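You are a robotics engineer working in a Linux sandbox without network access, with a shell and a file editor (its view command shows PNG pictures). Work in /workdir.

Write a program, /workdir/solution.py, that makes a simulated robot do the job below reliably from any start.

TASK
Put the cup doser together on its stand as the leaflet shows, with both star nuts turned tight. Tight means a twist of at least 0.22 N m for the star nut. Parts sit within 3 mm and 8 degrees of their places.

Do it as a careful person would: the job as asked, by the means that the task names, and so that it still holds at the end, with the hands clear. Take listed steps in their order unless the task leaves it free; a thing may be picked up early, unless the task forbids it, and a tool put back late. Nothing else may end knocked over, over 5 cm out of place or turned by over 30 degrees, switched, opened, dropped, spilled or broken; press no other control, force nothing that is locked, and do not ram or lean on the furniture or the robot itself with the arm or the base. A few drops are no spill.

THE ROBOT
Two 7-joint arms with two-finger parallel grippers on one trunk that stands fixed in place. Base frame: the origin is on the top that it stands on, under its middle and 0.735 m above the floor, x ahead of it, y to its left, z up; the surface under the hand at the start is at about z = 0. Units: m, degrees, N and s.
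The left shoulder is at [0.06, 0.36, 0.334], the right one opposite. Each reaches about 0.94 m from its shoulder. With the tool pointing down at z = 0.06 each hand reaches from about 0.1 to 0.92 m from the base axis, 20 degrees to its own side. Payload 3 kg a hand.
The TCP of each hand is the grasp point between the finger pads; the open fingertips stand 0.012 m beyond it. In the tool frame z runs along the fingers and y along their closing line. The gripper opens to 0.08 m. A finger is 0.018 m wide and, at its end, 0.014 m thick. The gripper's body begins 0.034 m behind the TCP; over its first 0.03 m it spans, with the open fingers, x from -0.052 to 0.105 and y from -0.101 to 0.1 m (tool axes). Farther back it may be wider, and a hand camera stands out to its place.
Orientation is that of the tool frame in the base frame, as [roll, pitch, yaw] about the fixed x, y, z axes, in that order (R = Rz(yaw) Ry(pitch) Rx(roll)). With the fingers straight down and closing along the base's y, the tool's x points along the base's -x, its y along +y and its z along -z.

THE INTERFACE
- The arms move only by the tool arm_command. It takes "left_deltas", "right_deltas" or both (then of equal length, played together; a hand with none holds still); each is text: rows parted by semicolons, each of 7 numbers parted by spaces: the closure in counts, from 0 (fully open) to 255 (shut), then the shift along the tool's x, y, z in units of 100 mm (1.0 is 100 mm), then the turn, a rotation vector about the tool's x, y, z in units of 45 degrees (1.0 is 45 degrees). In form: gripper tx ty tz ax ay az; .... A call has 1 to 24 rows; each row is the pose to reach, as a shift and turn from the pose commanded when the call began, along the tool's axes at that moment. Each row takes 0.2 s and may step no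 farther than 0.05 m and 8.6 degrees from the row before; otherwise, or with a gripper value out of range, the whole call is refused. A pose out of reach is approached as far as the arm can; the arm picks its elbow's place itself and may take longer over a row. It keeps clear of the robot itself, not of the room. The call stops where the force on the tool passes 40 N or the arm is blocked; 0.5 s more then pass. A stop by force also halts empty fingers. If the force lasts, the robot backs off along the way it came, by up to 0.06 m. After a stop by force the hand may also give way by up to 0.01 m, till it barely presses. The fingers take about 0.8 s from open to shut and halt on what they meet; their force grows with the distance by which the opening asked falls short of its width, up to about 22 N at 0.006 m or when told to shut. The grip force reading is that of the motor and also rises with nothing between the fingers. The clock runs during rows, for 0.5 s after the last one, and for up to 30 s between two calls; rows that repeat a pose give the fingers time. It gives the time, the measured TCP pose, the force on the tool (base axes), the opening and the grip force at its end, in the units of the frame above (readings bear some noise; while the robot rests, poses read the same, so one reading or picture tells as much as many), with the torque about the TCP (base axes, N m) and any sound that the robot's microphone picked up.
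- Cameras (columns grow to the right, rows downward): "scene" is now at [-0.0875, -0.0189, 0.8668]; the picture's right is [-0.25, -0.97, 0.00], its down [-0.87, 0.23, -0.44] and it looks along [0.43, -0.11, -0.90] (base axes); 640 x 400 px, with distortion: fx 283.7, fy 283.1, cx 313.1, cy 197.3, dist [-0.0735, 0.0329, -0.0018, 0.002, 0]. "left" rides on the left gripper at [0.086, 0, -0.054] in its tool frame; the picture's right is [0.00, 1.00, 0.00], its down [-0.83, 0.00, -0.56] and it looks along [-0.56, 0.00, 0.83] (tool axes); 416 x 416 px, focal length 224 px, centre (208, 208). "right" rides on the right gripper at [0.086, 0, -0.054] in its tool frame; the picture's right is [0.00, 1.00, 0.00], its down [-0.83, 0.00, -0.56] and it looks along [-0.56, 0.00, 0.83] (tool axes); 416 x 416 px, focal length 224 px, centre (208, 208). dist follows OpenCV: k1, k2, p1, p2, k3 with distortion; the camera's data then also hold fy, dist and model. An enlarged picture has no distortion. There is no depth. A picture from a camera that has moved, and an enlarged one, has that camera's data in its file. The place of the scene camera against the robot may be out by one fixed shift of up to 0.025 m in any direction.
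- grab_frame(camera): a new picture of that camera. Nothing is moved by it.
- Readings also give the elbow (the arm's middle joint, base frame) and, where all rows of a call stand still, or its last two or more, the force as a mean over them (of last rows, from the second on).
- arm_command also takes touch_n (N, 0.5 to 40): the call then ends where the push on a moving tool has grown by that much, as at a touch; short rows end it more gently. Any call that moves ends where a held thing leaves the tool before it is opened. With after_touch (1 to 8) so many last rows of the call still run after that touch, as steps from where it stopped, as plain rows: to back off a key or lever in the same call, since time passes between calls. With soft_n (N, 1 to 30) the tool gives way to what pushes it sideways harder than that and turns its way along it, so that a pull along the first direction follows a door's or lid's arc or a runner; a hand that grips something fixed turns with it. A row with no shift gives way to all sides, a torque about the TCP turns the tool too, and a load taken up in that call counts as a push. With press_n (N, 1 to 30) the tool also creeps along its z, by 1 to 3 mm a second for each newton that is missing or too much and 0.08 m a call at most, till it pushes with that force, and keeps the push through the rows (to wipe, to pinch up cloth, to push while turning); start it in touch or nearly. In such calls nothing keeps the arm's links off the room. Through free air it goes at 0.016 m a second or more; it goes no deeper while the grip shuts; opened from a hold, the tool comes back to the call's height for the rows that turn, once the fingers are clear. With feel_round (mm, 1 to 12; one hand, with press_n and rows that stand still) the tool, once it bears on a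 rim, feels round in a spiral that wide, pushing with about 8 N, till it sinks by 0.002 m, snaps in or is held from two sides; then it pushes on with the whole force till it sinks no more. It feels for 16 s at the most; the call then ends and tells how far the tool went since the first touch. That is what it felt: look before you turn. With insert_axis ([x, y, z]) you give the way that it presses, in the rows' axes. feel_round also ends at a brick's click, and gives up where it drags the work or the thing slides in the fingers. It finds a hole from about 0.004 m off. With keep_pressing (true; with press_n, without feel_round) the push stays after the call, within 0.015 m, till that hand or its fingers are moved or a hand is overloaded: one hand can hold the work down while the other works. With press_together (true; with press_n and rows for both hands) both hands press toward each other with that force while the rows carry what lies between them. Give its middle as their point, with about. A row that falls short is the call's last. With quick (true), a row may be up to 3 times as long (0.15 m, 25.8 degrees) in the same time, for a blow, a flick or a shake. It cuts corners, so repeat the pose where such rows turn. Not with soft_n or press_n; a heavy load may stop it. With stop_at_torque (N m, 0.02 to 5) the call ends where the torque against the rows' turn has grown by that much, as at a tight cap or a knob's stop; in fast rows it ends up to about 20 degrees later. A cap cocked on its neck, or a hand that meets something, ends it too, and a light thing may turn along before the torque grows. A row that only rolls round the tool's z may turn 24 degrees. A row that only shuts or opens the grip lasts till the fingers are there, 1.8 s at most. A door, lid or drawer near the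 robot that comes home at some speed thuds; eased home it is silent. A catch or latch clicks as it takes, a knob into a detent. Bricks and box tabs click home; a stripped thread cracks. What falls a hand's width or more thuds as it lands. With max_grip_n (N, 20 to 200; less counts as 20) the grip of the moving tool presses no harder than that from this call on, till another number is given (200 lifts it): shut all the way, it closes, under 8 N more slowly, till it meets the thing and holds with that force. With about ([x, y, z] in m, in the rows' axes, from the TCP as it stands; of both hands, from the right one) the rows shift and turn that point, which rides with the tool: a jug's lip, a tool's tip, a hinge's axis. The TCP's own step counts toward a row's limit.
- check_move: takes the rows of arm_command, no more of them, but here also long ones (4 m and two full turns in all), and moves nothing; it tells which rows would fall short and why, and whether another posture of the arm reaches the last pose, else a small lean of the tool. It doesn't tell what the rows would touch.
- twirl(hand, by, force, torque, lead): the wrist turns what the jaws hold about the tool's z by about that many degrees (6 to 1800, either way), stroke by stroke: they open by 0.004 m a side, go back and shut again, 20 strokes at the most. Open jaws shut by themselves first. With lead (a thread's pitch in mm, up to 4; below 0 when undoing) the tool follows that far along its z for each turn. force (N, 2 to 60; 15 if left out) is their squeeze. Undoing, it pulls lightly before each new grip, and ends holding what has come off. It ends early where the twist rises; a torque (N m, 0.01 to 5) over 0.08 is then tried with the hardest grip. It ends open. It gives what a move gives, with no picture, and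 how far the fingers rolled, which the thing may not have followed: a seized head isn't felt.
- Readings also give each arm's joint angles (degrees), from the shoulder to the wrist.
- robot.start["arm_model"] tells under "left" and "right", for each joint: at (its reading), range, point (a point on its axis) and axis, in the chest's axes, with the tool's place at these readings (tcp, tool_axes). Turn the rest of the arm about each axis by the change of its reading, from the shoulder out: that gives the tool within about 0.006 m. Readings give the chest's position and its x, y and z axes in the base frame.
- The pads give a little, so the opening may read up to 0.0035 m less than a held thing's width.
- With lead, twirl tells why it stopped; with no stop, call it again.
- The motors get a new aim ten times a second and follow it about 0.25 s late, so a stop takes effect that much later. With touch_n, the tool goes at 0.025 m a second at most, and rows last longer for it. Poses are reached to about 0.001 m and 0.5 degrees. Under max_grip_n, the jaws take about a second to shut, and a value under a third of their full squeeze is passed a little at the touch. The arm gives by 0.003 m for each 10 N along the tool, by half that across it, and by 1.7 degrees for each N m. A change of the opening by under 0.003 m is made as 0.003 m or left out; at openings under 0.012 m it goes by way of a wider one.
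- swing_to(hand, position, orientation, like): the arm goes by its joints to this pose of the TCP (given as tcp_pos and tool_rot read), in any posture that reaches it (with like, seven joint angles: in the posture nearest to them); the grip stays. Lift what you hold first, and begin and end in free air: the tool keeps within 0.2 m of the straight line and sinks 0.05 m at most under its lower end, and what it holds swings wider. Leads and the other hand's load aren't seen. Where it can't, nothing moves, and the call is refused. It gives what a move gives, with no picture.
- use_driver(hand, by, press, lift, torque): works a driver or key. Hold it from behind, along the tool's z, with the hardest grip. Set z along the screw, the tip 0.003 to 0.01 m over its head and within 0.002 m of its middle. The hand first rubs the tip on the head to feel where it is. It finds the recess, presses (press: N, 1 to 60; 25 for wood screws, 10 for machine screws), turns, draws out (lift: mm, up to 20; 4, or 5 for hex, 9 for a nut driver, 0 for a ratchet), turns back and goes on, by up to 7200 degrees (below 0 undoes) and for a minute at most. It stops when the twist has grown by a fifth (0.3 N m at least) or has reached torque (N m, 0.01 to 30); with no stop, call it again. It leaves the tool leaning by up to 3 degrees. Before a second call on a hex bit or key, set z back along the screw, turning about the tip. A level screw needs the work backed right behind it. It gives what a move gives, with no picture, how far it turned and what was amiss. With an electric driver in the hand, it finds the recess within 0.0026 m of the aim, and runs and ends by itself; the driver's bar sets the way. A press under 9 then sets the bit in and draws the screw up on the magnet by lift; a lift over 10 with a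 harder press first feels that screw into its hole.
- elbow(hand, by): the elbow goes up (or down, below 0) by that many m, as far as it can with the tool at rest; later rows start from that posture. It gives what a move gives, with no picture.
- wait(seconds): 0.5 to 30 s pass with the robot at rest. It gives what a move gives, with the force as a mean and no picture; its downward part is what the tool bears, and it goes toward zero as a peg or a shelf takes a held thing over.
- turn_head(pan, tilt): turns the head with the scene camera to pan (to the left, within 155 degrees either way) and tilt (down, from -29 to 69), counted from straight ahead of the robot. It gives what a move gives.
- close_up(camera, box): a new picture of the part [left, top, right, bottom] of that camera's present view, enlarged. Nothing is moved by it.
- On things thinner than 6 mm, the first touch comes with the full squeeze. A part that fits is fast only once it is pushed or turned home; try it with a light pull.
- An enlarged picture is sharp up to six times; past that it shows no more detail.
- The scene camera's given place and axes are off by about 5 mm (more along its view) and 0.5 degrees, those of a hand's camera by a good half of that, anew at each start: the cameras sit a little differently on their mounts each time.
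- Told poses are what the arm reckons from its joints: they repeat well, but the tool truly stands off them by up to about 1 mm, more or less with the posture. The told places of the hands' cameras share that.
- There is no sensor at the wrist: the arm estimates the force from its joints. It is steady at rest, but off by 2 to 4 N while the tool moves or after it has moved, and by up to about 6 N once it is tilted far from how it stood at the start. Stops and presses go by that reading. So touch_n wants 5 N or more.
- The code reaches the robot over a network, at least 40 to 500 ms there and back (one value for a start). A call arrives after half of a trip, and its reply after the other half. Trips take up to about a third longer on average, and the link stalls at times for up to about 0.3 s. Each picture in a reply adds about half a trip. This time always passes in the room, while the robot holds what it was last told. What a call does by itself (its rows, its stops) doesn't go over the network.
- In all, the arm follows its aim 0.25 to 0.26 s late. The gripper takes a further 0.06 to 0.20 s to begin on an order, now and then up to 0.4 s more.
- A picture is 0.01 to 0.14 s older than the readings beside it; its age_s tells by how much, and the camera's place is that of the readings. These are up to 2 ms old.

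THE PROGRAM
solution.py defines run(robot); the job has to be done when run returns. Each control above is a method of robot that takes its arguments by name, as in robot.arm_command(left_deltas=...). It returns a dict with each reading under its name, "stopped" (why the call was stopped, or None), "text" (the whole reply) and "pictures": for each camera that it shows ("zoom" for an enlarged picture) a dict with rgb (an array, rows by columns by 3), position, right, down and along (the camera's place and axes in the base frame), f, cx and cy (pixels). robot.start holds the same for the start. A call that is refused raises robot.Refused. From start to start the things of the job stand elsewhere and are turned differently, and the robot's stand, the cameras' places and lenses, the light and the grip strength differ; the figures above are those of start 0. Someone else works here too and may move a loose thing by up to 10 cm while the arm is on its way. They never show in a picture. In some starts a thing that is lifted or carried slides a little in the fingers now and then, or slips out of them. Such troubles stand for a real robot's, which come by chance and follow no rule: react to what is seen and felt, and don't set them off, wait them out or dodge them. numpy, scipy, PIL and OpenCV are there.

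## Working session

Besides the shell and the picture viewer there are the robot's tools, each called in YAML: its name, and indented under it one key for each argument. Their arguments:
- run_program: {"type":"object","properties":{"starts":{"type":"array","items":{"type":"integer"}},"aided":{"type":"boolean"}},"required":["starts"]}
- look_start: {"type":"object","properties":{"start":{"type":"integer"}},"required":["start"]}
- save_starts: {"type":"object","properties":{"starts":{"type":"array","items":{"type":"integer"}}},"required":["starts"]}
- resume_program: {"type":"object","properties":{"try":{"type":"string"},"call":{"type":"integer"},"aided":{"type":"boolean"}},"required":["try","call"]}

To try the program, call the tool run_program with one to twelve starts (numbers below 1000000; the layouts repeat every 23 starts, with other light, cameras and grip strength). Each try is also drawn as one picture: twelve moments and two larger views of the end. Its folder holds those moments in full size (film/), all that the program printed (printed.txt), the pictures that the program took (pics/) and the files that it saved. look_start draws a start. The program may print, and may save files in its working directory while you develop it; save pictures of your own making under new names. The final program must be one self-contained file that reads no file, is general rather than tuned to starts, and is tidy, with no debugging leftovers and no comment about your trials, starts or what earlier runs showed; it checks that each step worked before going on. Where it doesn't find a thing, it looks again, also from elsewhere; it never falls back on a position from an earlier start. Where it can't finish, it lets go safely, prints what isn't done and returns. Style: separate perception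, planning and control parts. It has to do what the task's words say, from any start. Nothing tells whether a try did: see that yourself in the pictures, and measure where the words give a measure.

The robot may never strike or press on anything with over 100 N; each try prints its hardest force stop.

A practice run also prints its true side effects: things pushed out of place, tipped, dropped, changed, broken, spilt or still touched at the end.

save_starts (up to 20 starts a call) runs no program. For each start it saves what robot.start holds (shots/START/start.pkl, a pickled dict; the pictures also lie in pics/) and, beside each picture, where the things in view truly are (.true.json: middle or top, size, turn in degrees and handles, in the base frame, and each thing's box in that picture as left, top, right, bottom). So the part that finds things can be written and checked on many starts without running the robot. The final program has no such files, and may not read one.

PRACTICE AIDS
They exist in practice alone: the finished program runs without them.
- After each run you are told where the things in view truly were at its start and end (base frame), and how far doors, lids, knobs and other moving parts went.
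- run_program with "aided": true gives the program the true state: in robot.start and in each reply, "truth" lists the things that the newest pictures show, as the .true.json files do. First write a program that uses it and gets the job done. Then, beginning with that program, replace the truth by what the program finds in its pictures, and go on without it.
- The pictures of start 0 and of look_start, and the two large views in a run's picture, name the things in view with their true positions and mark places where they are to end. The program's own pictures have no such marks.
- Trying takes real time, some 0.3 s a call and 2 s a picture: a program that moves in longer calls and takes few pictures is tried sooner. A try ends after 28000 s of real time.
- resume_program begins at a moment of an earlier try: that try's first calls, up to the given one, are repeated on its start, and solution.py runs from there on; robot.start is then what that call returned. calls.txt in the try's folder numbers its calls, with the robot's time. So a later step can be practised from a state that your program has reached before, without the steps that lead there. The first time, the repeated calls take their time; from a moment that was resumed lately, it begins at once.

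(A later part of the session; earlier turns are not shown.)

```bash
cd /workdir && cat src/p5_task.py
```

```text
# --------------------------------------------------------------------------------------
# The job
# --------------------------------------------------------------------------------------

class Workplace:
    """What is known of the table: the stand with what is fitted on it, the loose parts and the leaflets."""

    def __init__(self):
        self.stand = None
        self.sides = ()         # where the table ends, to the right and to the left
        self.leaflets, self.loose = [], []
        self.fitted = {}        # seat: its part's pose in the stand's frame
        self.phantoms = []      # parts that the head saw and a closer look did not bear out
        self.upset = False      # whether parts may have fallen over, or onto the stand
        self.stale = True       # whether a part has got to an unknown place

    def base(self, seat, fitted=None):
        """The body that a seat belongs to."""
        return next((part_at(seat.on, self.stand.pose @ pose) for other, pose in (fitted or self.fitted).items()
                     if other.kind is seat.on), self.stand)

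    def place(self, seat, fitted=None):
        return self.base(seat, fitted).pose @ seat.pose

    def fitted_before(self, seat):
        """What will have been fitted when a seat's turn comes."""
        fitted = dict(self.fitted)
        for other in SEATS[:SEATS.index(seat)]:
            fitted.setdefault(other, inverse(self.stand.pose) @ self.place(other, fitted))
        return fitted

    def fixtures(self, fitted=None):
        if self.stand is None:
            return [Body(TRUNK, np.eye(4))]
        return [Body(TRUNK, np.eye(4)), self.stand, *self.leaflets,
                *(part_at(seat.kind, self.stand.pose @ pose) for seat, pose in (fitted or self.fitted).items())]

    def bodies(self, without=None, fitted=None):
        return [body for body in self.fixtures(fitted) + self.loose
                if without is None or body.shape is not without.shape or apart(body.pose, without.pose)[0] > 5 * MM]

    def space(self, without=None, fitted=None):
        props = [Body(LEAFLET_PROP, leaflet.pose @ inverse(LEAFLET_SLOPE)) for leaflet in self.leaflets]
        beside = [Body(BESIDE, shift(0.4, y) @ turn(z=yaw)) for y, yaw in zip(self.sides, (-90, 90))]
        return Space(self.bodies(without, fitted) + props + beside)

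    def on_table(self, place, slack):
        return in_reach(place, slack) and self.sides[0] + 0.025 - slack < place[1] < self.sides[1] - 0.025 + slack

    def supports(self):
        """The levels on which a part can lie, each with a test for the places on it: table, plate and top disc."""
        def test_for(block):
            return lambda place, slack: block.outline.distance(apply(inverse(self.stand.pose), [place]))[0] < slack

        plate, pad = STAND.blocks[:2]
        top = max([pad.top] + [pose[2, 3] + seat.kind.shape.blocks[0].top for seat, pose in self.fitted.items()
                               if seat.kind in (CUP_DISC, LINER_DISC)])
        return [(0.0, self.on_table), (plate.top, test_for(plate)), (top, test_for(pad))]

    def needed(self, kind):
        return sum(seat.kind is kind and seat not in self.fitted for seat in SEATS)

    def missing(self):
        return [kind for kind in KINDS if sum(part.kind is kind for part in self.loose) < self.needed(kind)]

    def discover(self, pictures, hiding=(), ignored=()):
        """Adds the missing parts that show in the pictures. Those that look like them are sought too, to tell them apart."""
        kinds = set(self.missing())
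        if kinds & LOOK_ALIKES:
            kinds.update(filter(self.needed, LOOK_ALIKES))
        self.admit(pictures, hiding, ignored, [(kind, 0) for kind in KINDS if kind in kinds], self.supports()[:1])
        if self.upset:
            sought = [(kind, tilt) for kind in self.missing() for tilt in (0, *kind.tumbles)]
            self.admit(pictures, hiding, ignored, sought, self.supports())

    def admit(self, pictures, hiding, ignored, sought, supports):
        for match in find_parts(pictures, self.bodies() + list(hiding), sought, supports):
            level = min((level for level, _ in supports), key=lambda level: abs(level - match.body.lowest))
            part = at_rest(match.body, level)
            if part.kind in self.missing() and not any(part.kind is other.kind and close(part.pose, other.pose, 0.012, 30)
                                                       for other in ignored):
                self.loose.append(part)

    def sight(self, picture, part, hiding, reach):
        """Looks for a loose part near its place. Gives it as it is seen, which may be end for end, or None."""
        others = self.bodies(part) + hiding
        match = locate(picture, part, UNDER_HAND, others, reach)
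        if self.upset and part.kind.tumbles:
            turned = locate(picture, end_for_end(part), UNDER_HAND, others, max(reach, 0.01))
            match = turned if turned.support > match.support + 0.05 else match
        return at_rest(match.body, part.lowest) if match.likely else None

    def take_sighting(self, seat, seen):
        """Brings the stand in line with where the body that a seat belongs to was seen."""
        turned = turn(z=heading(inverse(self.base(seat).pose) @ seen.pose))
        self.stand = self.stand.moved(shift(*(seen.pose - self.base(seat).pose)[:2, 3]) @ self.stand.pose
                                      @ (np.eye(4) if seat.on else turned))
        for other, pose in self.fitted.items():
            if seat.on and seat.on in (other.kind, other.on):
                self.fitted[other] = turned @ pose


def levelled(body):
    return body.moved(make_pose(body.pose[:3, 3] * (1, 1, 0), spin([0, 0, heading(body.pose)])))


@dataclass
class Pick:
    part: Body
    grip: Grip
    way: Approach
    onward: float = 0.0     # the cost of fitting the part with this grip

    @property
    def cost(self):
        return self.way.cost + self.onward

    @property
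    def held(self):
        return inverse(self.grip.poses[-1]) @ self.part.pose


@dataclass
class Placing:
    """A load that is lined up over its seat."""
    arm: Arm
    seat: Seat
    above: np.ndarray   # the tool's pose above the stand
    seated: float       # the tool's height with the part home
    short: float        # by how much the hand has to stay above that
    firm: bool = False  # whether the part was felt to be home: pressed down to its level, or screwed tight


class Planner:
    """Chooses arms, grips and places."""

    def __init__(self, workplace, arms):
        self.workplace, self.arms = workplace, arms
        self.dead_ends = []     # arms, and poses that they failed to get to

    def effort(self, arm, pose):
        """What it costs to get an arm to a pose."""
        if any(other is arm and close(pose, failed, 0.012, 12) for other, failed in self.dead_ends):
            return np.inf
        distance, angle = apart(arm.pose, pose)
        return 4 if arm.parked else min(2.0, 40 * distance + angle / 10) + 2 * distance

    def view(self, point, distance):
        """A pose from which a hand's camera sees the table around a point."""
        space = self.workplace.space()
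        options = viewpoints(space, point, distance, self.workplace.bodies())
        return cheapest(approach(arm.side, space, [tool], cost + self.effort(arm, tool))
                        for arm in self.arms.values() for cost, tool in options)

    def calibration(self, arm):
        """Poses that roll a hand half round above the stand, with a swerve toward the post."""
        stand, space = self.workplace.stand.pose, self.workplace.space()
        rolls = np.arange(0, 181, 30)
        places = apply(stand, at_height(np.outer(np.sin(np.radians(rolls)), (0.07, 0)), 0.19))
        options = []
        for first, offset in itertools.product(range(0, 360, 30), ((0, 0, 0), (0.03, 0.06, 0), (0.03, -0.06, 0))):
            poses = [shift(*place + offset) @ pointing_down(first + roll) for place, roll in zip(places, rolls)]
            options.append(approach(arm.side, space, poses, 30 * np.linalg.norm(offset) + self.effort(arm, poses[0])))
        return cheapest(options)

    def picks(self, part, arm, space, options):
        ways = [(grip, approach(arm.side, space, grip.poses, grip.cost + self.effort(arm, grip.poses[0])))
                for grip in options]
        return sorted((Pick(part, grip, way) for grip, way in ways if way), key=lambda pick: pick.cost)

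    def fitting(self, arm, seat, held, space, fitted=None):
        place = self.workplace.place(seat, fitted)
        mouth = apply(place, at_height(0.014 * unit(np.arange(0, 360, 30)), seat.depth + 2 * MM))
        bodies = self.workplace.fixtures(fitted)[1:]
        return cheapest(approach(arm.side, space, poses, cost + 8 * hidden_share(mouth, poses[1], bodies)
                                 + self.effort(arm, poses[0])) for cost, poses in fittings(seat, place, space, held))

    def direct_pick(self, part, seat, fitted=None):
        """A pick from which the same arm can bring the part to its seat."""
        space = self.workplace.space(part, fitted)
        options, best = grips(part, space) if lean(part.pose) < 45 else [], None
        for arm in self.arms.values():
            for pick in self.picks(part, arm, space, options)[:2]:
                fitting = self.fitting(arm, seat, pick.held, space, fitted)
                if fitting:
                    pick.onward = fitting.cost
                    best = cheapest([best, pick])
                    break
        return best

    def any_pick(self, part):
        """A pick that will at least do for standing the part elsewhere."""
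        space, best = self.workplace.space(part), None
        for slant in SLANTS:
            if best and best.cost < slant_cost(slant) + 7:
                break
            options = grips(part, space, slant)
            best = cheapest([best, *(pick for arm in self.arms.values() for pick in self.picks(part, arm, space, options))])
        return best

    def set_down(self, arm, seat):
        """A way to put the arm's load on a free spot, if possible one from which it can be brought to its seat later."""
        workplace, kind = self.workplace, arm.load.kind
        fitted = workplace.fitted_before(seat)
        space = workplace.space(fitted=fitted)
        spots = list(itertools.product(np.arange(0.15, 0.65, 0.03), np.arange(*workplace.sides + (0.09, -0.09), 0.03)))
        room = space.tree.query(at_height(spots, 0.015))[0] - kind.shape.high[1]
        costs = (np.hypot(*(spots - workplace.stand.pose[:2, 3]).T) + 0.5 * np.hypot(*(spots - arm.pose[:2, 3]).T)
                 - 4 * np.minimum(room, 0.06))
        hand, left = hand_at(arm.width + 0.014), standing(arm.load, arm.width)
        upright = nearest_rest(kind, left) == 0
        fallbacks = []
        for index in [index for index in np.argsort(costs) if room[index] > 0.025]:
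            options = []
            for yaw in range(0, 360, 30):
                tool = shift(*spots[index]) @ turn(z=yaw) @ left @ inverse(arm.load.pose)
                poses = [shift(z=0.09) @ tool, shift(z=0.006) @ tool, tool]
                gap = way_gap(space, poses, [hand, arm.load])
                if gap > 0.008:
                    options.append(approach(arm.side, space, poses, tightness(gap) + self.effort(arm, poses[0])))
            ways = sorted(filter(None, options), key=lambda way: way.cost)
            for way in ways[:1 if upright and kind is not SCRAPER else 4]:
                part = at_rest(arm.load.moved(way.poses[-1] @ arm.load.pose))
                pick = self.direct_pick(part, seat, fitted) if upright else self.any_pick(part)
                if pick and max(way.cost, pick.way.cost) < AWKWARD:
                    return way
                fallbacks.append((way.cost + (pick.cost if pick else 1000), way))
            if len(fallbacks) > 40:
                break
        return min(fallbacks, key=lambda pair: pair[0])[1] if fallbacks else None


class Job:
    ATTEMPTS = 8
    THREAD_PITCH = 1.25
    TORQUE = 0.4
    TOLERANCE = 2.8 * MM
    SPRING = 22 * MM    # how far the arm may give under a firm push
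    # Where the hands look for missing parts: first where the robot hides the table from its head, then all over.
    LOOKOUTS = [(0.25, -0.7), (0.25, 0.7), (0.1, 0.0), (0.05, -0.2), (0.05, 0.2), (0.55, -0.7), (0.55, 0.7),
                *itertools.product((0.3, 0.6), (0.25, 0.0, -0.3))]
    # Shifts toward the camera's side for each try at a seat; that is the direction which a picture tells least well.
    NUDGES = np.array([-0.3, -1.1, 0.5]) * MM

    def __init__(self, robot):
        self.link = Link(robot)
        self.arms = {side: Arm(self.link, side) for side in ('left', 'right')}
        self.head = Head(self.link)
        self.workplace = Workplace()
        self.planner = Planner(self.workplace, self.arms)
        self.placing = None
        self.drops = []         # where parts have slipped out since the last stocktaking
        self.doubts = []

    # Getting about

    def travel(self, arm, way):
        """Brings an arm to the beginning of an approach. One that it cannot make is not chosen again."""
        self.park(*(other for other in self.arms.values() if other is not arm))
        self.planner.dead_ends.append((arm, way.poses[0]))
        if not self.swing(arm, way.posture):
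            self.park(arm)
            if not self.swing(arm, way.posture):
                raise OutOfReach(f'there is no clear way for the {arm.side} arm')
        if not arm.can_follow(way.poses):
            arm.straighten(way.posture)
            if not arm.can_follow(way.poses):
                raise OutOfReach(f'the {arm.side} hand cannot go in that way')
        self.planner.dead_ends.pop()

    def swing(self, arm, posture):
        """Swings an arm to a posture. Tells whether there was a clear way."""
        stops = route(arm.chain, self.workplace.space(), arm.joints, posture, arm.riders)
        return stops is not None and arm.swing(stops)

    def park(self, *arms):
        for arm in arms:
            if not arm.parked:
                if not self.swing(arm, PARKED):
                    arm.retreat()
                arm.straighten(PARKED)

    def withdraw(self):
        """Lifts the hands out from between the things on the table."""
        for arm in self.arms.values():
            tool, space = arm.pose, self.workplace.space()
            rise = next((rise for rise in np.arange(0, 0.14, 0.01) if tool[2, 3] + rise > 0.11
                         and space.tool_gap(shift(z=rise) @ tool, arm.riders, 0.03) > 0.015), 0.02)
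            if rise > 0:
                arm.move(shift(z=rise) @ tool, touch_n=20)

    # Looking

    def survey(self):
        """Finds the stand and the leaflets, and measures the head's camera and one hand's against the stand."""
        workplace, head = self.workplace, self.head
        self.park(*self.arms.values())
< truncated lines 300-446 >
...  if way is None:
            raise Setback(f'there is no free spot for the {arm.load.kind.name}')
        self.travel(arm, way)
        if arm.move(way.poses[1], touch_n=10):
            arm.move(shift(z=-3 * MM) @ way.poses[2], step=0.0015, touch_n=5)
        part = at_rest(arm.carried)
        arm.open(arm.width + 0.014)
        self.workplace.loose.append(part)
        arm.go(way.poses[0])

    def relocate(self, part, seat):
        """Stands a part that cannot be brought to its seat as it lies on a free spot."""
        arm = self.take(part, self.planner.any_pick)
        self.measure_load(arm, arm.look(arm.carried.surface))
        self.put_down(arm, seat)

    def clear_ahead(self):
        """Moves those parts away now that the growing doser would shut in."""
        workplace = self.workplace
        if workplace.stale:
            self.take_stock()
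        for part in list(workplace.loose):
            seat = last_seat(part.kind)
            if part in workplace.loose and np.linalg.norm(part.middle - workplace.stand.middle) < 0.3:
                if not grips(part, workplace.space(part, workplace.fitted_before(seat))) and self.planner.any_pick(part):
                    self.relocate(part, seat)

    def fetch(self, seat):
        """Gets a part for a seat into a hand that can bring it there."""
        workplace, planner = self.workplace, self.planner
        if workplace.stale or not any(part.kind is seat.kind for part in workplace.loose):
            self.take_stock()
        for moved in range(6):
            parts = [part for part in workplace.loose if part.kind is seat.kind]
            if not parts:
                raise Failure(f'no {seat.kind.name} was found')
            pick, makeshift = cheapest(planner.direct_pick(part, seat) for part in parts), None
            if pick is None or (pick.way.cost > AWKWARD and not moved):
                makeshift = cheapest(planner.any_pick(part) for part in parts)
            if pick and not (makeshift and makeshift.cost + 12 < pick.way.cost):
                return self.take(pick.part, lambda part: planner.direct_pick(part, seat))
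            if makeshift is None:
                raise Setback(f'the {seat.kind.name} cannot be gripped where it lies')
            self.relocate(makeshift.part, seat)
        raise Setback(f'the {seat.kind.name} could not be stood where it can be fitted from')

    # Fitting

    def aim(self, arm, seat, play):
        """Looks at the load and its seat in one picture; gives the tool's pose that would seat it."""
        mouth = apply(self.workplace.place(seat), at_height(0.04 * unit(np.arange(0, 360, 45)), seat.depth))
        picture = arm.look(np.vstack([arm.carried.surface, mouth]) if seat.on else None)
        if not self.measure_load(arm, picture):
            return None
        place = self.sight_seat(arm, picture, seat, play)
        twist = heading(inverse(place) @ arm.carried.pose)
        if seat.kind.symmetry and seat.kind is not NUT:
            twist = np.round(twist * seat.kind.symmetry / 360) * 360 / seat.kind.symmetry
        return place @ turn(z=twist) @ inverse(arm.load.pose)

    def line_up(self, arm, seat, nudge):
        """Brings the load just over its seat."""
        for _ in range(3):
            held = arm.load.pose
            way = held_squarely(arm.load) and self.planner.fitting(arm, seat, held, self.workplace.space())
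            if not way:
                break
            place = self.workplace.place(seat)[2, 3]
            short = (way.poses[2] @ held)[2, 3] - place
            placing = self.placing = Placing(arm, seat, way.poses[0], way.poses[2][2, 3] - short, short)
            self.travel(arm, way)
            seated = self.aim(arm, seat, 1.5 * MM)
            if seated is None:
                break
            if close(held, arm.load.pose, 2.5 * MM, 2.5):
                placing.above = at_level(seated, arm.height)
                arm.go(placing.above, shift(z=seat.depth + 3 * MM) @ seated, touch_n=10)
                seated = self.aim(arm, seat, 0.6 * MM)
                if seated is not None and close(held, arm.load.pose, 3.5 * MM, 3.5):
                    arm.settle(shift(z=seat.depth + 2 * MM) @ seated @ shift(nudge))
                    placing.seated = seated[2, 3]
                    return placing
                arm.go(placing.above)
        name, self.placing = arm.load.kind.name, None
        self.put_down(arm, seat)
        raise Setback(f'the {name} has to be gripped anew')

    def enter(self, placing, feel):
        """Lowers the load into the mouth of its seat; with `feel`, it feels for the way. Tells whether it went in."""
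        arm, seat = placing.arm, placing.seat
        mouth = placing.seated + seat.depth
        entered = mouth - (3.5 if seat.on else 5.5) * MM
        arm.push_down(mouth - 8 * MM, 1 * MM, 6)
        if feel and arm.height > entered:
            arm.feel_way_in()
        return arm.height < entered

    def slide_home(self, placing):
        """Pushes the load down its shaft or hole. Tells whether it went far enough to be let go."""
        arm, seat = placing.arm, placing.seat
        lowest = placing.seated + placing.short
        if seat.on:
            self.centre_disc(arm, seat)
        goal, force = (lowest - self.SPRING, 22) if seat.kind.push_fit else (lowest, 14)
        arm.push_down(goal, 3 * MM, force)
        if seat.kind is CUP:
            return arm.height < lowest + 3 * MM
        if arm.height > lowest + 5 * MM:
            axis = self.workplace.base(seat).pose if seat.on else self.workplace.place(seat)
            arm.push_down(max(goal, arm.height - 0.02), 1 * MM, force + 6, sway_about=axis)
            arm.push_down(goal, 3 * MM, force + 6)
        return arm.height < (placing.seated + seat.depth - 8 * MM if seat.kind.push_fit else lowest + 8 * MM)

    def centre_disc(self, arm, seat):
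        """Turns a disc, by the part in its hole, to the middle of its play on the shaft."""
        stand = self.workplace.stand.pose
        x, y, _ = apply(inverse(stand), arm.carried.pose[:3, 3])
        error = (np.degrees(np.arctan2(y, x)) + 30) % 60 - 30
        if abs(error) > 0.7:
            arm.move(stand @ turn(z=-error) @ inverse(stand) @ arm.commanded, step=0.001, touch_n=6)

    def press_home(self, placing, height):
        """Presses a part that stands up to `height` too high down by its rim, with the fingertips."""
        arm, seat = placing.arm, placing.seat
        place = self.workplace.place(seat)
        on_rim = place[2, 3] + seat.kind.shape.height + FINGERTIP
        arm.go(at_level(arm.commanded, on_rim + height + 6 * MM))
        arm.go(shift(*place[:2, 3] - arm.commanded[:2, 3]) @ arm.commanded)
        arm.open(seat.kind.width - (16 if seat.on else 9) * MM)
        arm.push_down(placing.seated + placing.short if placing.short > 1 * MM else on_rim - self.SPRING, 2 * MM, 28)
        placing.firm = arm.height < on_rim + 2 * MM
        arm.rise_to(on_rim + height + 6 * MM)
        arm.open(seat.kind.width + 2 * RELEASE)

    def screw_on(self, placing):
        """Sets a nut on its stud and starts it on the thread. Tells whether it has caught."""
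        arm = placing.arm
        arm.push_down(placing.seated + placing.seat.depth - 8 * MM, 1 * MM, 6)
        return arm.start_thread(FIRST_TURN)

    def tighten(self, placing):
        """Runs the nut between the fingers down its stud, until the twist reaches the torque."""
        arm = placing.arm
        stops = (arm.twirl(900, self.THREAD_PITCH, self.TORQUE) for _ in range(4))
        placing.firm = 'rose to the torque' in next(filter(None, stops), '')
        arm.open(NUT.width + 0.014)

    def retighten(self, placing, height):
        """Goes down on a nut that is already on its stud, and tightens it."""
        arm, place = placing.arm, self.workplace.place(placing.seat)
        arm.open(NUT.width + 0.014)
        arm.go(shift(*place[:2, 3] - arm.commanded[:2, 3]) @ arm.commanded)
        arm.go(at_level(arm.commanded, placing.seated + max(height, 0)), step=0.005, touch_n=10)
        self.tighten(placing)

    def height_over_seat(self, arm, seat):
        """Looks how far above its place a part stands; None if it is not to be seen there."""
        workplace, picture = self.workplace, arm.look()
        place = self.sight_seat(arm, picture, seat, 1 * MM)
        expected = part_at(seat.kind, place)
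        others = workplace.bodies(expected) + [arm.fingers]
        starts = [shift(z=z) @ place @ turn(z=twist) for z in np.arange(0, seat.depth + 0.004, 0.004)
                  for twist in (range(0, 60, 15) if seat.kind is NUT else [0])]
        play = Play((0.4 * MM, 0.4 * MM, 0.01), (0.5, 0.5, 10))
        match = max((fit(picture, expected.moved(start), play, others) for start in starts), key=lambda match: match.support)
        if match.support < 0.35:
            return None
        twist = heading(inverse(place) @ match.body.pose) if seat.kind.symmetry else 0
        workplace.fitted[seat] = inverse(workplace.stand.pose) @ workplace.place(seat) @ turn(z=twist)
        return match.body.pose[2, 3] - place[2, 3]

    def hover(self, placing):
        """Brings the hand that placed a part back above it."""
        arm = placing.arm
        if np.hypot(*(arm.pose - placing.above)[:2, 3]) < 0.03:
            return arm.rise_to(placing.above[2, 3])
        way = approach(arm.side, self.workplace.space(), [placing.above])
        if way is None:
            raise Setback(f'the {arm.side} hand cannot get back to the {placing.seat.kind.name}')
        return self.travel(arm, way)

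    def inspect(self, placing):
        """How far above its place a placed part stands. One that is not seen there is looked for on the table."""
        seat, workplace = placing.seat, self.workplace
        self.hover(placing)
        height = self.height_over_seat(placing.arm, seat)
        if height is None:
            pose, workplace.upset = workplace.fitted.pop(seat), True
            self.take_stock()
            if seat.kind not in workplace.missing():
                raise Setback(f'the {seat.kind.name} has come off')
            workplace.fitted[seat] = pose
            self.hover(placing)
            height = self.height_over_seat(placing.arm, seat)
        return height

    def confirm(self, placing):
        """Looks whether a part has gone all the way down, and presses or screws it home if it has not."""
        kind = placing.seat.kind
        for repairs in range(4):
            height, fast = self.inspect(placing), placing.firm or kind is not NUT
            if height is None and fast:
                self.doubts.append(f'the {kind.name} was not seen in its place')
                return
            height = height or 0
            allowed = max(self.TOLERANCE * (2 if placing.firm and repairs else 1), placing.short - kind.overlap)
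            if fast and height < allowed:
                return
            if repairs < 3:
                (self.retighten if kind is NUT else self.press_home)(placing, height)
        raise Failure(f'the {kind.name} does not go home')

    def insert(self, arm, seat):
        """Sets the load in its seat, aiming anew each time that it catches."""
        for tries, nudge in enumerate(self.NUDGES, 1):
            placing = self.line_up(arm, seat, nudge)
            if seat.kind is NUT:
                if self.screw_on(placing):
                    return placing
            elif self.enter(placing, feel=tries == len(self.NUDGES)) and self.slide_home(placing):
                return placing
            arm.rise_to(placing.above[2, 3])
        raise Setback(f'the {seat.kind.name} did not go in')

    def place_part(self, seat):
        """Fetches a part, sets it in its seat and lets go of it."""
        self.placing = None
        arm = next((arm for arm in self.arms.values() if arm.load), None)
        if arm and arm.load.kind is not seat.kind:
            self.put_down(arm, last_seat(arm.load.kind))
        if not (arm and arm.load):
            arm = self.fetch(seat)
        placing = self.insert(arm, seat)
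        self.workplace.fitted[seat] = inverse(self.workplace.stand.pose) @ self.workplace.place(seat)
        if seat.kind is NUT:
            self.tighten(placing)
        else:
            height = arm.height - placing.seated
            arm.open(seat.kind.width + 2 * RELEASE)
            if seat.kind.push_fit:
                self.press_home(placing, height + 6 * MM)

    def fell_in(self, placing, place):
        """Whether a part that slipped out at a place has dropped into its seat."""
        if placing is None or np.hypot(*place - placing.above[:2, 3]) > 0.015:
            return False
        self.hover(placing)
        placing.arm.open(placing.seat.kind.width + 2 * RELEASE)
        return self.height_over_seat(placing.arm, placing.seat) is not None

    def fit_part(self, seat):
        if seat not in self.workplace.fitted:
            try:
                self.place_part(seat)
            except Slip as slip:
                if not self.fell_in(self.placing, slip.place):
                    raise
        self.confirm(self.placing)
        self.planner.dead_ends.clear()

    # The whole

    def persist(self, step, *arguments):
        """Runs a step, and again after a setback, until it works or the attempts are used up."""
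        spent, last = 0, None
        while True:
            try:
                if spent:
                    self.withdraw()
                return step(*arguments)
            except Setback as setback:
                if isinstance(setback, Slip):
                    self.workplace.stale = self.workplace.upset = True
                    self.drops.append(setback.place)
                if str(setback) == last and not isinstance(setback, OutOfReach):
                    self.planner.dead_ends.clear()
                spent, last = spent + setback.weight, str(setback)
                if spent >= self.ATTEMPTS:
                    raise
                print(f'Trying again: {setback}.')

    def leave(self):
        for arm in self.arms.values():
            if arm.load:
                self.put_down(arm, last_seat(arm.load.kind))
        self.park(*self.arms.values())

    def run(self):
        try:
            self.persist(self.survey)
            self.persist(self.clear_ahead)
            for seat in SEATS:
                self.persist(self.fit_part, seat)
            print(f'All is fitted, but {" and ".join(self.doubts)}.' if self.doubts else 'The cup doser is assembled.')
        except Setback as setback:
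            left = ', '.join(seat.kind.name for seat in SEATS if seat not in self.workplace.fitted)
            print(f'Not finished: {setback}. Still to be fitted: {left}.')
        try:
            self.withdraw()
            self.persist(self.leave)
        except Setback as setback:
            print(f'The arms could not be parked: {setback}.')


def run(robot):
    Job(robot).run()
```

```bash
cd /workdir && sed -n 296,450p src/p5_task.py
```

```text
    def survey(self):
        """Finds the stand and the leaflets, and measures the head's camera and one hand's against the stand."""
        workplace, head = self.workplace, self.head
        self.park(*self.arms.values())
        head.turn_to_next_view()
        overview = head.overview()
        found = find_stand(overview)
        if found is None:
            raise Setback('the stand was not found')
        seen = fit(head.close_up(overview.project(found.body.middle)), found.body,
                   Play((0.02, 0.02, 0.02), (0.3, 0.3, 5)), reach=6 * MM).body
        workplace.stand = rough = levelled(seen)
        overview = overview.seen_from(rough.pose @ inverse(seen.pose) @ overview.pose)
        leaflets = workplace.leaflets = find_leaflets(overview)
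        workplace.sides = find_sides(overview, rough)
        self.calibrate(self.arms['right' if rough.pose[1, 3] > -0.1 else 'left'])
        head.error = workplace.stand.pose @ inverse(seen.pose)
        workplace.leaflets = [body.moved(workplace.stand.pose @ inverse(rough.pose) @ body.pose) for body in leaflets]
        workplace.sides += (workplace.stand.pose - rough.pose)[1, 3]

    def calibrate(self, arm):
        """Measures how a hand's camera sits by rolling the hand over the stand."""
        workplace, way = self.workplace, self.planner.calibration(arm)
        if way is None:
            raise Setback(f'the {arm.side} arm cannot reach the stand')
        self.travel(arm, way)
        views, stand = [], workplace.stand
        for index, pose in enumerate(way.poses[::3]):
            arm.go(*way.poses[max(0, 3 * index - 2):3 * index], pose)
            picture, others = arm.look(), workplace.bodies(workplace.stand) + [arm.fingers]
            rough = locate(picture, stand, Play((0.02, 0.02, 0.005), (0.5, 0.5, 5)), others, 0.05,
                           [stand.pose @ turn(z=yaw) for yaw in range(-2, 3)])
            views.append(fit(picture, rough.body, Play((0.005, 0.005, 0.005), (1, 1, 1)), others))
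            if views[-1].support < 0.4:
                raise Setback('the stand was not where it had been seen')
            stand = levelled(views[-1].body)
        arm.mount, workplace.stand = calibrate(views, stand)

    def ready(self, side):
        arm = self.arms[side]
        if arm.mount is None:
            self.calibrate(arm)
        return arm

    def take_stock(self):
        """Finds the loose parts, with the head and, while any is missing, with the hands' cameras."""
        workplace = self.workplace
        self.park(*self.arms.values())
        tiles = self.head.tiles()
        workplace.loose = [part for part in workplace.loose if still_there(part, tiles, workplace.bodies(part))]
        workplace.discover(tiles, ignored=workplace.phantoms)
        for x, y in self.drops + self.LOOKOUTS:
            place = np.array([x, np.clip(y, *workplace.sides + (0.13, -0.13)), 0])
            view = workplace.missing() and self.planner.view(place, 0.32)
            if view:
                arm = self.ready(view.side)
                self.travel(arm, view)
                workplace.discover([arm.look()], [arm.fingers])
        workplace.upset |= bool(workplace.missing())
        workplace.stale, self.drops = False, []

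    def review(self, arm, part):
        """Looks at a loose part and its neighbours from above, and checks that it is still there."""
        workplace, picture, hiding = self.workplace, arm.look(), [arm.fingers]
        gone = []
        for body in sorted(workplace.loose, key=lambda body: body is not part):
            if body is part or (apart(body.pose, part.pose)[0] < 0.2
                                and picture.edges(body, workplace.bodies(body) + hiding)[2] > 0.8):
                seen = workplace.sight(picture, body, hiding, 0.015)
                if seen:
                    body.pose = seen.pose
                else:
                    gone.append(body)
        if gone:
            workplace.loose = [body for body in workplace.loose if body not in gone]
            count = len(workplace.loose) + len(gone)
            workplace.discover([picture], hiding)
            workplace.stale |= len(workplace.loose) < count
        if part in gone:
            workplace.phantoms = workplace.phantoms[-1:] + [part]
            raise Setback(f'the {part.kind.name} is no longer where it was')

    def measure_load(self, arm, picture):
        """Finds how the part sits between the fingers now."""
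        tool, part = arm.pose, arm.carried
        others = [arm.fingers] + self.workplace.fixtures()[1:]
        axes, pads = tool[:3, :3], apply(tool, (0, 0, 0.007))
        firm = fit(picture, part, Play((1 * MM, 1 * MM, 0.25 * MM), (0.15, 0.25, 1.5), axes, pads), others)
        loose = Play((0.008, 1 * MM, 0.008), (1, 10, 8), axes, pads)
        slid = locate(picture, part, loose, others, 0.008)
        if max(firm.support, slid.support) < 0.55:
            slid = locate(picture, part, loose, others, 0.008,
                          [tool @ shift(z=0.007) @ turn(y=angle) @ shift(z=z * MM - 0.007) @ arm.load.pose
                           for angle in range(-48, 49, 6) for z in range(-12, 13, 4)])
        match = slid if slid.support > firm.support + 0.06 else firm
        arm.load = part.moved(inverse(tool) @ match.body.pose)
        return match.support > 0.35

    def sight_seat(self, arm, picture, seat, play):
        """Where a seat is, as this hand's camera sees it."""
        workplace = self.workplace
        base = workplace.base(seat)
        others = workplace.bodies(base) + [arm.fingers] + ([arm.carried] if arm.load else [])
        match = fit(picture, base, Play((play, play, 0.4 * MM), (0.05, 0.05, 1.5 if seat.on else 0.2)), others)
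        if match.support < 0.3:
            return workplace.place(seat)
        workplace.take_sighting(seat, match.body)
        return match.body.pose @ seat.pose

    # Taking and putting down

    def take(self, part, plan):
        """Takes a loose part with the pick that `plan` gives for it. Gives the arm that holds it."""
        looking = None
        for _ in range(5):
            pick = plan(part)
            if pick is None:
                raise Setback(f'the {part.kind.name} cannot be gripped where it lies')
            arm = self.ready(pick.way.side)
            arm.open(pick.grip.opening)
            if arm is looking and close(arm.pose, pick.grip.poses[0], 0.02, 12):
                if self.grip(arm, pick):
                    return arm
            else:
                self.travel(arm, pick.way)
            self.review(arm, part)
            looking = arm
        raise Setback(f'the {part.kind.name} could not be taken')

    def grip(self, arm, pick):
        """Goes down on a part, grips it and lifts it. Where that fails, the hand comes back up empty."""
        part, (above, near, around) = pick.part, pick.grip.poses
        if not arm.move(above, near, touch_n=10):
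            self.planner.dead_ends.append((arm, above))
        elif seen := self.workplace.sight(arm.look(part.surface), part, [arm.fingers], 0.005):
            correction, expected, part.pose = seen.pose @ inverse(part.pose), part.pose, seen.pose
            if close(expected, seen.pose, 4 * MM, 8):
                near, around = correction @ near, correction @ around
                if not arm.move(near, around, step=0.005, touch_n=8):
                    self.planner.dead_ends.append((arm, above))
                elif arm.seize(part, pick.grip.width):
                    self.workplace.loose.remove(part)
                    arm.go(shift(z=3 * MM) @ around, shift(z=3 * MM) @ near, above)
                    return True
        arm.open(pick.grip.opening)
        arm.go(near, above)
        return False

    def put_down(self, arm, seat):
        way = self.planner.set_down(arm, seat)
        if way is None:
            raise Setback(f'there is no free spot for the {arm.load.kind.name}')
        self.travel(arm, way)
        if arm.move(way.poses[1], touch_n=10):
            arm.move(shift(z=-3 * MM) @ way.poses[2], step=0.0015, touch_n=5)
```

```bash
cd /workdir && cat src/p4_control.py && cat src/dev_tail.py
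```

```text
# --------------------------------------------------------------------------------------
# Control
# --------------------------------------------------------------------------------------

class Setback(Exception):
    """A step did not work; the job draws back, looks again and takes another run at it."""
    weight = 1      # how many attempts it uses up


class Slip(Setback):
    """A part has left the fingers."""

    def __init__(self, kind, place):
        super().__init__(f'the {kind.name} slipped out of the fingers')
        self.place = place


class Failure(Setback):
    """A step did not work, even after all that could be done about it."""
    weight = 4


class OutOfReach(Setback):
    """The arm cannot go the way that was chosen."""
    weight = 0.25


class Link:
    """The robot, with its latest readings."""

    def __init__(self, robot):
        self.robot, self.readings = robot, robot.start

    def call(self, control, **arguments):
        try:
            reply = getattr(self.robot, control)(**arguments)
        except self.robot.Refused as refusal:
            raise Setback(f'{control} was refused: {refusal}') from refusal
        if 'left_tcp_pos' in reply:
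            self.readings = reply
        return reply

    def close_up(self, camera, box):
        reply = self.call('close_up', camera=camera, box=[int(side) for side in box])
        return Picture.from_reply(reply['pictures']['zoom'])


def closure_for(opening):
    return int(np.clip(round(255 * (1 - opening / 0.08)), 0, 255))


class Arm:
    VIEW, FOCAL = 416, 224
    ROWS = 22

    def __init__(self, link, side):
        self.link, self.side, self.chain = link, side, Chain(side)
        self.closure = closure_for(self.width)
        self.commanded = self.pose      # rows count from this pose
        self.mount = None               # how the camera truly sits, once that has been measured
        self.load = None                # the part between the fingers, in the tool frame
        self.shut_width = 0.0

    def reading(self, name):
        return self.link.readings[f'{self.side}_{name}']

    @property
    def pose(self):
        return make_pose(self.reading('tcp_pos'), Rotation.from_euler('xyz', self.reading('tool_rot'), True).as_matrix())

    @property
    def height(self):
        return self.reading('tcp_pos')[2]

    @property
    def stopped(self):
        return bool(self.link.readings.get('stopped'))

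    @property
    def joints(self):
        return np.array(self.reading('joint angles'))

    @property
    def width(self):
        return self.reading('width')

    @property
    def parked(self):
        return apart(self.pose, self.chain.forward(PARKED)[0])[0] < 0.03

    @property
    def riders(self):
        return [hand_at(self.width)] + ([self.load] if self.load else [])

    @property
    def carried(self):
        return self.load.moved(self.pose @ self.load.pose)

    @property
    def fingers(self):
        """What of the hand can hide things from its own camera."""
        return Body(Shape(*hand_at(self.width).shape.blocks[:7]), self.pose)

    def act(self, control, **arguments):
        """A control that finds its own way, after which the tool is commanded to where it stands."""
        reply = self.link.call(control, hand=self.side, **arguments)
        self.commanded = self.pose
        return reply

    def deltas(self, poses):
        """Poses as rows. Their turns run on past half a turn, so that each is reached the short way from the last."""
        rows, turned = [], np.zeros(3)
        for step in inverse(self.commanded) @ np.array(poses):
            vector = rotation_vector(step)
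            turned = min(vector, vector * (1 - 360 / (np.linalg.norm(vector) + 1e-9)),
                         key=lambda option: np.linalg.norm(option - turned))
            rows.append(f'{self.closure} ' + ' '.join(f'{number:.5f}' for number in (*step[:3, 3] / 0.1, *turned / 45)))
        return {f'{self.side}_deltas': ';'.join(rows)}

    def can_follow(self, way):
        """Asks the robot whether the arm would get through the poses."""
        sample = way[::-int(np.ceil(len(way) / self.ROWS))][::-1]
        return f'{self.side} hand would fall short' not in self.link.call('check_move', **self.deltas(sample))

    def rows(self, poses, **options):
        """Plays poses, one to a row. Tells whether the tool got to the last without being stopped."""
        self.link.call('arm_command', **self.deltas(poses), **options)
        arrived = not self.stopped and close(self.pose, poses[-1], 6 * MM, 2.5)
        self.commanded = blend(poses[-1], self.pose, 0.3) if arrived else self.pose
        self.check_load()
        return arrived

    def follow(self, way, **options):
        """Plays any number of poses, catching up where the tool falls a little short. Tells whether it got through."""
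        for first in range(0, len(way), self.ROWS):
            part = way[first:first + self.ROWS]
            goal = part[-1]
            if not self.rows(part + [goal], **options):
                if self.stopped or not close(self.pose, goal, 0.04, 10):
                    return False
                if not self.rows(between(self.pose, goal, 0.01, 3) + [goal], **options):
                    return False
        return True

    def move(self, *poses, step=0.02, **options):
        """Goes along straight lines through the poses. Tells whether it got there."""
        return self.follow([pose for a, b in zip([self.commanded, *poses], poses) for pose in between(a, b, step, 7)],
                           **options)

    def go(self, *poses, step=0.02, **options):
        if not self.move(*poses, step=step, **options):
            raise Setback(f'the {self.side} hand was stopped on its way')

    def rise_to(self, level):
        self.go(at_level(self.commanded, level))

    def settle(self, pose):
        """Goes to a nearby pose as exactly as the arm can."""
        for _ in range(3):
            if not close(self.pose, pose, 0.35 * MM, 0.4):
                self.go(pose, step=0.01)

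    def push_down(self, level, step, force, sway_about=None):
        """Lowers the tool toward a level until it meets a force, and leaves it resting there.

        With `sway_about`, it also turns to and fro about that pose's z axis.
        """
        drop = self.commanded[2, 3] - level
        way = between(self.commanded, shift(z=-drop) @ self.commanded, max(step, drop / self.ROWS), 7)
        if sway_about is not None:
            way = [sway_about @ turn(z=2 * np.sin(row * np.pi / 4)) @ inverse(sway_about) @ pose
                   for row, pose in enumerate(way)]
        self.rows(way + way[-1:], touch_n=force)
        if not self.stopped and self.height > level + 2 * MM:
            self.commanded = way[-1]
            self.rows([at_level(way[-1], self.height)] * 2)

    def feel_way_in(self):
        """Presses the load down on a rim and feels round until it sinks."""
        self.rows([self.commanded] * 3, press_n=8, feel_round=3, insert_axis=(-self.pose[2, :3]).tolist())
        self.commanded = self.pose

    def start_thread(self, degrees):
        """Turns the load clockwise on a stud without letting go. Tells whether a light pull then finds it caught."""
        start = self.commanded
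        self.rows([start @ turn(z=angle) for angle in np.arange(0, degrees + 1, 15)], press_n=5)
        resting = self.commanded = at_level(start @ turn(z=degrees), self.height)
        self.rows([shift(z=rise * MM) @ resting for rise in (2, 4, 6, 8, 8)])
        caught = self.height < resting[2, 3] + 2.5 * MM
        self.commanded = shift(z=8 * MM) @ resting
        self.rows([shift(z=2 * MM) @ resting] * 2)
        return caught

    def swing(self, stops):
        """Swings through postures, bringing the elbow along wherever rows leave it behind. Tells whether it got through."""
        postures = [self.joints]
        for stop in stops:
            swivels = self.chain.swivel(np.linspace(postures[-1], stop, 9))
            postures.extend(np.linspace(postures[-1], stop, 2 + int(np.ptp(swivels) / 15))[1:])
        for start, end in zip(postures, postures[1:]):
            way = self.chain.swing(start, end)
            if not self.can_follow(way):
                if not self.swing_to(self.chain.forward(end)[0], end):
                    return False
            elif not self.follow(way):
                raise Setback(f'the {self.side} arm was stopped on its way')
            if np.linalg.norm(self.chain.forward(self.joints)[1][0] - self.chain.forward(end)[1][0]) > 0.07:
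                self.straighten(end)
        return True

    def swing_to(self, pose, like):
        """Leaves it to the robot to go by the joints to a pose, in a posture like the given one. Tells whether it did."""
        try:
            self.act('swing_to', position=pose[:3, 3].tolist(), like=like.tolist(),
                     orientation=Rotation.from_matrix(pose[:3, :3]).as_euler('xyz', True).tolist())
        except Setback:
            return False
        self.check_load()
        return close(self.pose, pose, 0.01, 3)

    def retreat(self):
        """Goes to the parked posture where no way there is known, from above everything on the table."""
        self.move(at_level(self.commanded, max(self.height, 0.38)), touch_n=20)
        if not self.swing_to(self.chain.forward(PARKED)[0], PARKED):
            raise Setback(f'the {self.side} arm cannot get out of the way')

    def straighten(self, posture):
        """Brings the elbow to where a posture has it, in steps so small that the tool keeps its place."""
        start, pose = self.joints, self.pose
        stray = apart(self.chain.forward((start + posture) / 2)[0], self.chain.forward(start)[0])[0]
        for like in np.linspace(start, posture, 2 + int(np.sqrt(stray / (6 * MM))))[1:]:
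            if not self.swing_to(pose, like):
                break

    def open(self, opening):
        self.load = None
        if self.closure != closure_for(opening):
            self.closure = closure_for(opening)
            self.rows([self.commanded])

    def seize(self, part, width):
        """Shuts the fingers on a part. Tells whether they stopped at its width."""
        held = inverse(self.pose) @ part.pose
        self.closure = 255
        self.rows([self.commanded])
        self.shut_width = self.width
        if abs(self.width - width) < 5 * MM:
            self.load = part.moved(shift(y=-apply(held, part.shape.middle * (0, 0, 1))[1]) @ held)
        return self.load is not None

    def check_load(self):
        if self.load and self.width < self.shut_width - 0.009:
            kind, self.load = self.load.kind, None
            raise Slip(kind, self.pose[:2, 3])

    def look(self, points=None):
        """A picture from the hand's camera, enlarged to the given points."""
        box = [0, 0, self.VIEW, self.VIEW]
        if points is not None:
            offsets = apply(inverse(self.pose), points) - CAMERA
            pixels = (self.VIEW / 2 + self.FOCAL * offsets @ np.c_[(0, 1, 0), np.cross(SIGHT, (0, 1, 0))]
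                      / np.maximum(offsets @ SIGHT, 0.01)[:, None])
            half = np.clip(np.ptp(pixels, axis=0).max() / 2 + 14, 45, self.VIEW / 2)
            middle = np.clip((pixels.min(0) + pixels.max(0)) / 2, half, self.VIEW - half)
            corner = np.round(middle - half)
            box = [*corner, *np.minimum(corner + int(2 * half), self.VIEW)]
        picture = self.link.close_up(self.side, box)
        # The camera is placed by the tool's reading, so that what it sees is in the frame in which the arm moves.
        pose = make_pose(apply(self.pose, CAMERA), picture.pose[:3, :3])
        return picture.seen_from(pose if self.mount is None else pose @ self.mount)

    def twirl(self, degrees, lead, torque):
        """Screws on what is between the fingers. Gives the reason why that stopped early, if it did."""
        self.load = None
        reply = self.act('twirl', by=degrees, lead=lead, torque=torque)
        self.closure = closure_for(self.width)
        return reply['stopped']


class Head:
    VIEWS = [(0, 65), (-15, 60), (15, 60), (0, 50)]     # pan and tilt
    SIZE, TILE = np.array([640, 400]), np.array([213, 133])

    def __init__(self, link):
        self.link, self.views = link, itertools.cycle(self.VIEWS)
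        self.error = np.eye(4)      # from the told place of the camera to its true one

    def turn_to_next_view(self):
        pan, tilt = next(self.views)
        self.link.call('turn_head', pan=pan, tilt=tilt)

    def overview(self):
        return self.link.close_up('scene', (0, 0, *self.SIZE))

    def close_up(self, pixel):
        corner = np.clip(np.round(pixel - self.TILE / 2), 0, self.SIZE - self.TILE)
        return self.link.close_up('scene', (*corner, *corner + self.TILE))

    def tiles(self):
        pictures = [self.close_up(np.array([u, v])) for v in (141, 236) for u in (136, 258, 380, 502)]
        return [picture.seen_from(self.error @ picture.pose) for picture in pictures]


# ---- development only ----
import pickle, time, traceback, sys, builtins
np.set_printoptions(precision=4, suppress=True, linewidth=200)
LOG = dict(pics=[], fits=[], calls=[], stocks=[])
T0 = time.time(); LIMIT = 3300; _OUT = []; _NOTES = []
def _p(*a): _OUT.append(' '.join(map(str, (f'[{len(LOG["calls"])}]', *a))))
def print(*a, **k):
    _p('>>', *a)
    if not str(a[0]).startswith('CONFIRM'): _NOTES.append(_OUT[-1])
class TimeUp(Exception): pass
_call = Link.call
def call(self, control, **a):
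    if self.readings['t'] > LIMIT + self.robot.start.get('t', 0): raise TimeUp()
    try: r = _call(self, control, **a)
    except Setback as e: _p('REFUSED', e, {k: np.round(v, 3) if isinstance(v, list) else v for k, v in a.items() if 'deltas' not in k}); raise
    keep = {k: v for k, v in r.items() if k != 'pictures'}
    LOG['calls'].append((control, a, keep))
    opts = {k: v for k, v in a.items() if not k.endswith('deltas')}
    extra = {k: v for k, v in keep.items() if not k.startswith(('left_', 'right_', 'chest', 'head', 'text', 'stopped', 'left joints', 'right joints', 'truth', 'stops so far'))}
    extra.pop('stops so far', None)
    if control == 'twirl' or 'press_n' in a or (r.get('stopped') and not ('touch_n' in a and 'as much as was asked' in r['stopped'] and sys._getframe(2).f_code.co_name == 'push_down')) or 'stop_at_torque' in a:
        side = a.get('hand') or ('left' if 'left_deltas' in a else 'right')
        _p('  call', control, side, {k: v for k, v in opts.items() if k not in ('position', 'orientation', 'like', 'insert_axis', 'hand')}, 'stopped:', str(r.get('stopped')).split('; the commanded')[0], r.get(side + '_tcp_pos'), 'F', r.get(side + '_ft_force'), 'T', r.get(side + '_wrist_torque'), 'w', r.get(side + '_width'), extra)
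    elif set(extra) - {'t', 'every row is in reach'} and control != 'close_up': _p('  extra', extra)
    return r
Link.call = call
def _keep(self, cam, p):
    p.index = len(LOG['pics'])
    LOG['pics'].append(dict(cam=cam, call=len(LOG['calls']), jpg=cv2.imencode('.png', p.rgb)[1], pose=p.pose, focal=p.focal, centre=p.centre))
    return p
_look, _tiles, _ov = Arm.look, Head.tiles, Head.overview
Arm.look = lambda self, *a: _keep(self, self.side, _look(self, *a))
Head.tiles = lambda self: [_keep(self, 'scene', p) for p in _tiles(self)]
Head.overview = lambda self: _keep(self, 'scene', _ov(self))
def _name(b):
    return b.kind.name if b.kind else 'stand' if b.shape is STAND else 'leaflet' if b.shape is LEAFLET else 'trunk' if b.shape is TRUNK else ('fingers', 2 * (b.shape.blocks[0].outline.centre[1] - b.shape.blocks[0].outline.halves[1]))
def _wrap(name):
    f = globals()[name]
    def g(picture, body, play, others=(), *a, **k):
        m = f(picture, body, play, others, *a, **k)
        caller = sys._getframe(1).f_code.co_name
        if caller not in ('search', 'find_stand', '<genexpr>', '<listcomp>') and hasattr(picture, 'index'):
            d = (m.body.pose[:3, 3] - body.pose[:3, 3]) * 1000; rv = rotation_vector(m.body.pose @ inverse(body.pose))
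            LOG['fits'].append(dict(pic=picture.index, caller=caller, how=name, name=_name(body), start=body.pose.copy(), pose=m.body.pose.copy(), support=m.support, play=vars(play), others=[(_name(o), o.pose.copy()) for o in others]))
            _p(f'  {name} p{picture.index} {caller} {_name(body)} sup {m.support:.2f} shown {m.shown:.2f}' + (f' col {m.colour:.2f}' if body.kind else ''), 'd', d.round(2), 'r', rv.round(2))
        return m
    globals()[name] = g
_wrap('fit'); _wrap('locate')
def _trace(cls, name, show):
    f = getattr(cls, name)
    def g(self, *a, **k):
        _p(name, show(self, *a), f't={self.link.readings["t"]} real={time.time() - T0:.0f} cpu={time.process_time():.0f}')
        return f(self, *a, **k)
    setattr(cls, name, g)
def _desc(b): return f'{b.kind.name} {b.middle[:2].round(3).tolist()}' + (f' lean {lean(b.pose):.0f}' if lean(b.pose) > 1 else '')
_trace(Job, 'fit_part', lambda s, seat: f'==== {SEATS.index(seat)} {seat.kind.name}')
_trace(Job, 'grip', lambda s, arm, pick: f'{arm.side} {_desc(pick.part)} cost {pick.cost:.1f} tilt {180 - lean(pick.grip.poses[-1]):.0f} q {arm.joints}')
_trace(Job, 'relocate', lambda s, part, seat: _desc(part))
_trace(Job, 'put_down', lambda s, arm, seat: '')
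_trace(Job, 'retighten', lambda s, p, h: h)
_trace(Job, 'press_home', lambda s, p, h: round(h * 1000, 1))
_trace(Job, 'take_stock', lambda s: '')
_trace(Arm, 'retreat', lambda s: 'RETREAT')
_trace(Job, 'line_up', lambda s, arm, seat, nudge: f'{arm.side} nudge {nudge * 1000:.1f} w {arm.width} held {arm.load.pose[:3, 3] * 1000}')
_hos = Job.height_over_seat
def height_over_seat(self, arm, seat):
    h = _hos(self, arm, seat); _p('HEIGHT', seat.kind.name, h and round(h * 1000, 1), 'tcp', arm.height); return h
Job.height_over_seat = height_over_seat
_pd = Arm.push_down
def push_down(self, level, step, force, sway_about=None):
    _pd(self, level, step, force, sway_about); _p('  pushed', force, 'sway' if sway_about is not None else '', 'to', round(level * 1000, 1), 'at', round(self.height * 1000, 1), 'F', self.reading('ft_force'))
Arm.push_down = push_down
_st = Arm.start_thread
def start_thread(self, d):
    r = _st(self, d); _p('  caught', r, [(c[2][self.side + '_tcp_pos'][2], c[2][self.side + '_ft_force'][2]) for c in LOG['calls'][-4:]]); return r
Arm.start_thread = start_thread
_trace(Job, 'enter', lambda s, p: f'seated {p.seated * 1000:.1f} short {p.short * 1000:.1f}')
_trace(Job, 'screw_on', lambda s, p: f'seated {p.seated * 1000:.1f} q {p.arm.joints} held {p.arm.load.pose[:3, 3] * 1000}')
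_disc = Workplace.discover
def discover(self, pictures, *a, **k):
    n = len(self.loose); before = [(_name(b), b.pose.copy()) for b in self.bodies()]; missing = [k_.name for k_ in self.missing()]; _disc(self, pictures, *a, **k)
    LOG['stocks'].append(dict(pics=[p.index for p in pictures], before=before, missing=missing, found=[(b.kind.name, b.pose.copy()) for b in self.loose[n:]]))
    _p('  discover', [p.index for p in pictures], [_desc(b) for b in self.loose[n:]], 'missing', [k.name for k in self.missing()])
Workplace.discover = discover
_sw = Arm.swing
def swing(self, stops):
    r = None
    try: r = _sw(self, stops); return r
    finally: _p('  swung', r, self.side, len(stops), self.joints, 'dq', (self.joints - stops[-1]).round(), 'elbow off %.3f' % np.linalg.norm(self.chain.forward(self.joints)[1][0] - self.chain.forward(stops[-1])[1][0]), 'err %.4f %.2f' % apart(self.pose, self.chain.forward(stops[-1])[0]))
Arm.swing = swing
_route = route
def route(chain, space, start, end, riders):
    t = time.process_time(); r = _route(chain, space, start, end, riders)
    if r is None: _p('  ROUTE exhausted', round(time.process_time() - t, 1), start.round(), end.round(), [round(float(clearance(chain, space, q, riders)), 4) for q in (start, end)])
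    return r
_cal = calibrate
def calibrate(views, stand):
    m, s = _cal(views, stand); _p('calibrated', m[:3, 3] * 1000, rotation_vector(m), s.pose[:3, 3], heading(s.pose)); return m, s
_KN = {k.name: k for k in KINDS}
STATES = {}
_fp = Job.fit_part
def fit_part(self, seat):
    w = self.workplace
    STATES[len(LOG['calls'])] = dict(t=self.link.readings['t'], seat=SEATS.index(seat), stand=w.stand.pose.copy(), leaflets=[l.pose.copy() for l in w.leaflets], loose=[(b.kind.name, b.pose.copy()) for b in w.loose],
        fitted={SEATS.index(s): p.copy() for s, p in w.fitted.items()}, sides=w.sides.copy(), upset=w.upset, mounts={s: a.mount for s, a in self.arms.items()}, error=self.head.error, stale=w.stale,
        loads={s: (a.load.kind.name, a.load.pose.copy(), a.shut_width) for s, a in self.arms.items() if a.load}, joints={s: a.joints for s, a in self.arms.items()})
    if seat not in w.fitted or self.placing: _fp(self, seat)
Job.fit_part = fit_part
def _restore(self, S):
    w = self.workplace
    w.stand = Body(STAND, S['stand']); w.leaflets = [Body(LEAFLET, p) for p in S['leaflets']]; w.loose = [part_at(_KN[n], p) for n, p in S['loose']]
    w.fitted = {SEATS[i]: p for i, p in S['fitted'].items()}; w.sides = S['sides']; w.upset = S['upset']; self.head.error = S['error']; w.stale = S['stale']
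    for s, a in self.arms.items(): a.mount = S['mounts'][s]
    for s, (n, p, width) in S['loads'].items(): a = self.arms[s]; a.load = part_at(_KN[n], p); a.shut_width = width; a.closure = 255
_run = run
def run(robot):
    if robot.start.get('t', 1) > 0:
        S = pickle.load(open('/workdir/resume.pkl', 'rb'))
        if 'left_tcp_pos' not in robot.start: robot.start = robot.wait(seconds=0.5)
        Job.survey = lambda self: _restore(self, S); Job.clear_ahead = lambda self: None
    try: _run(robot)
    except TimeUp: print('TIME UP')
    except Exception: print(traceback.format_exc()[-700:])
    finally:
        LOG['states'] = STATES
        pickle.dump(LOG, open('log.pkl', 'wb')); _p('END real', round(time.time() - T0), 'cpu', round(time.process_time()))
        open('dev.txt', 'w').write('\n'.join(_OUT) + '\n'); builtins.print('\n'.join(n[:700] for n in _NOTES[-4:]), len(_NOTES), _OUT[-1])
```

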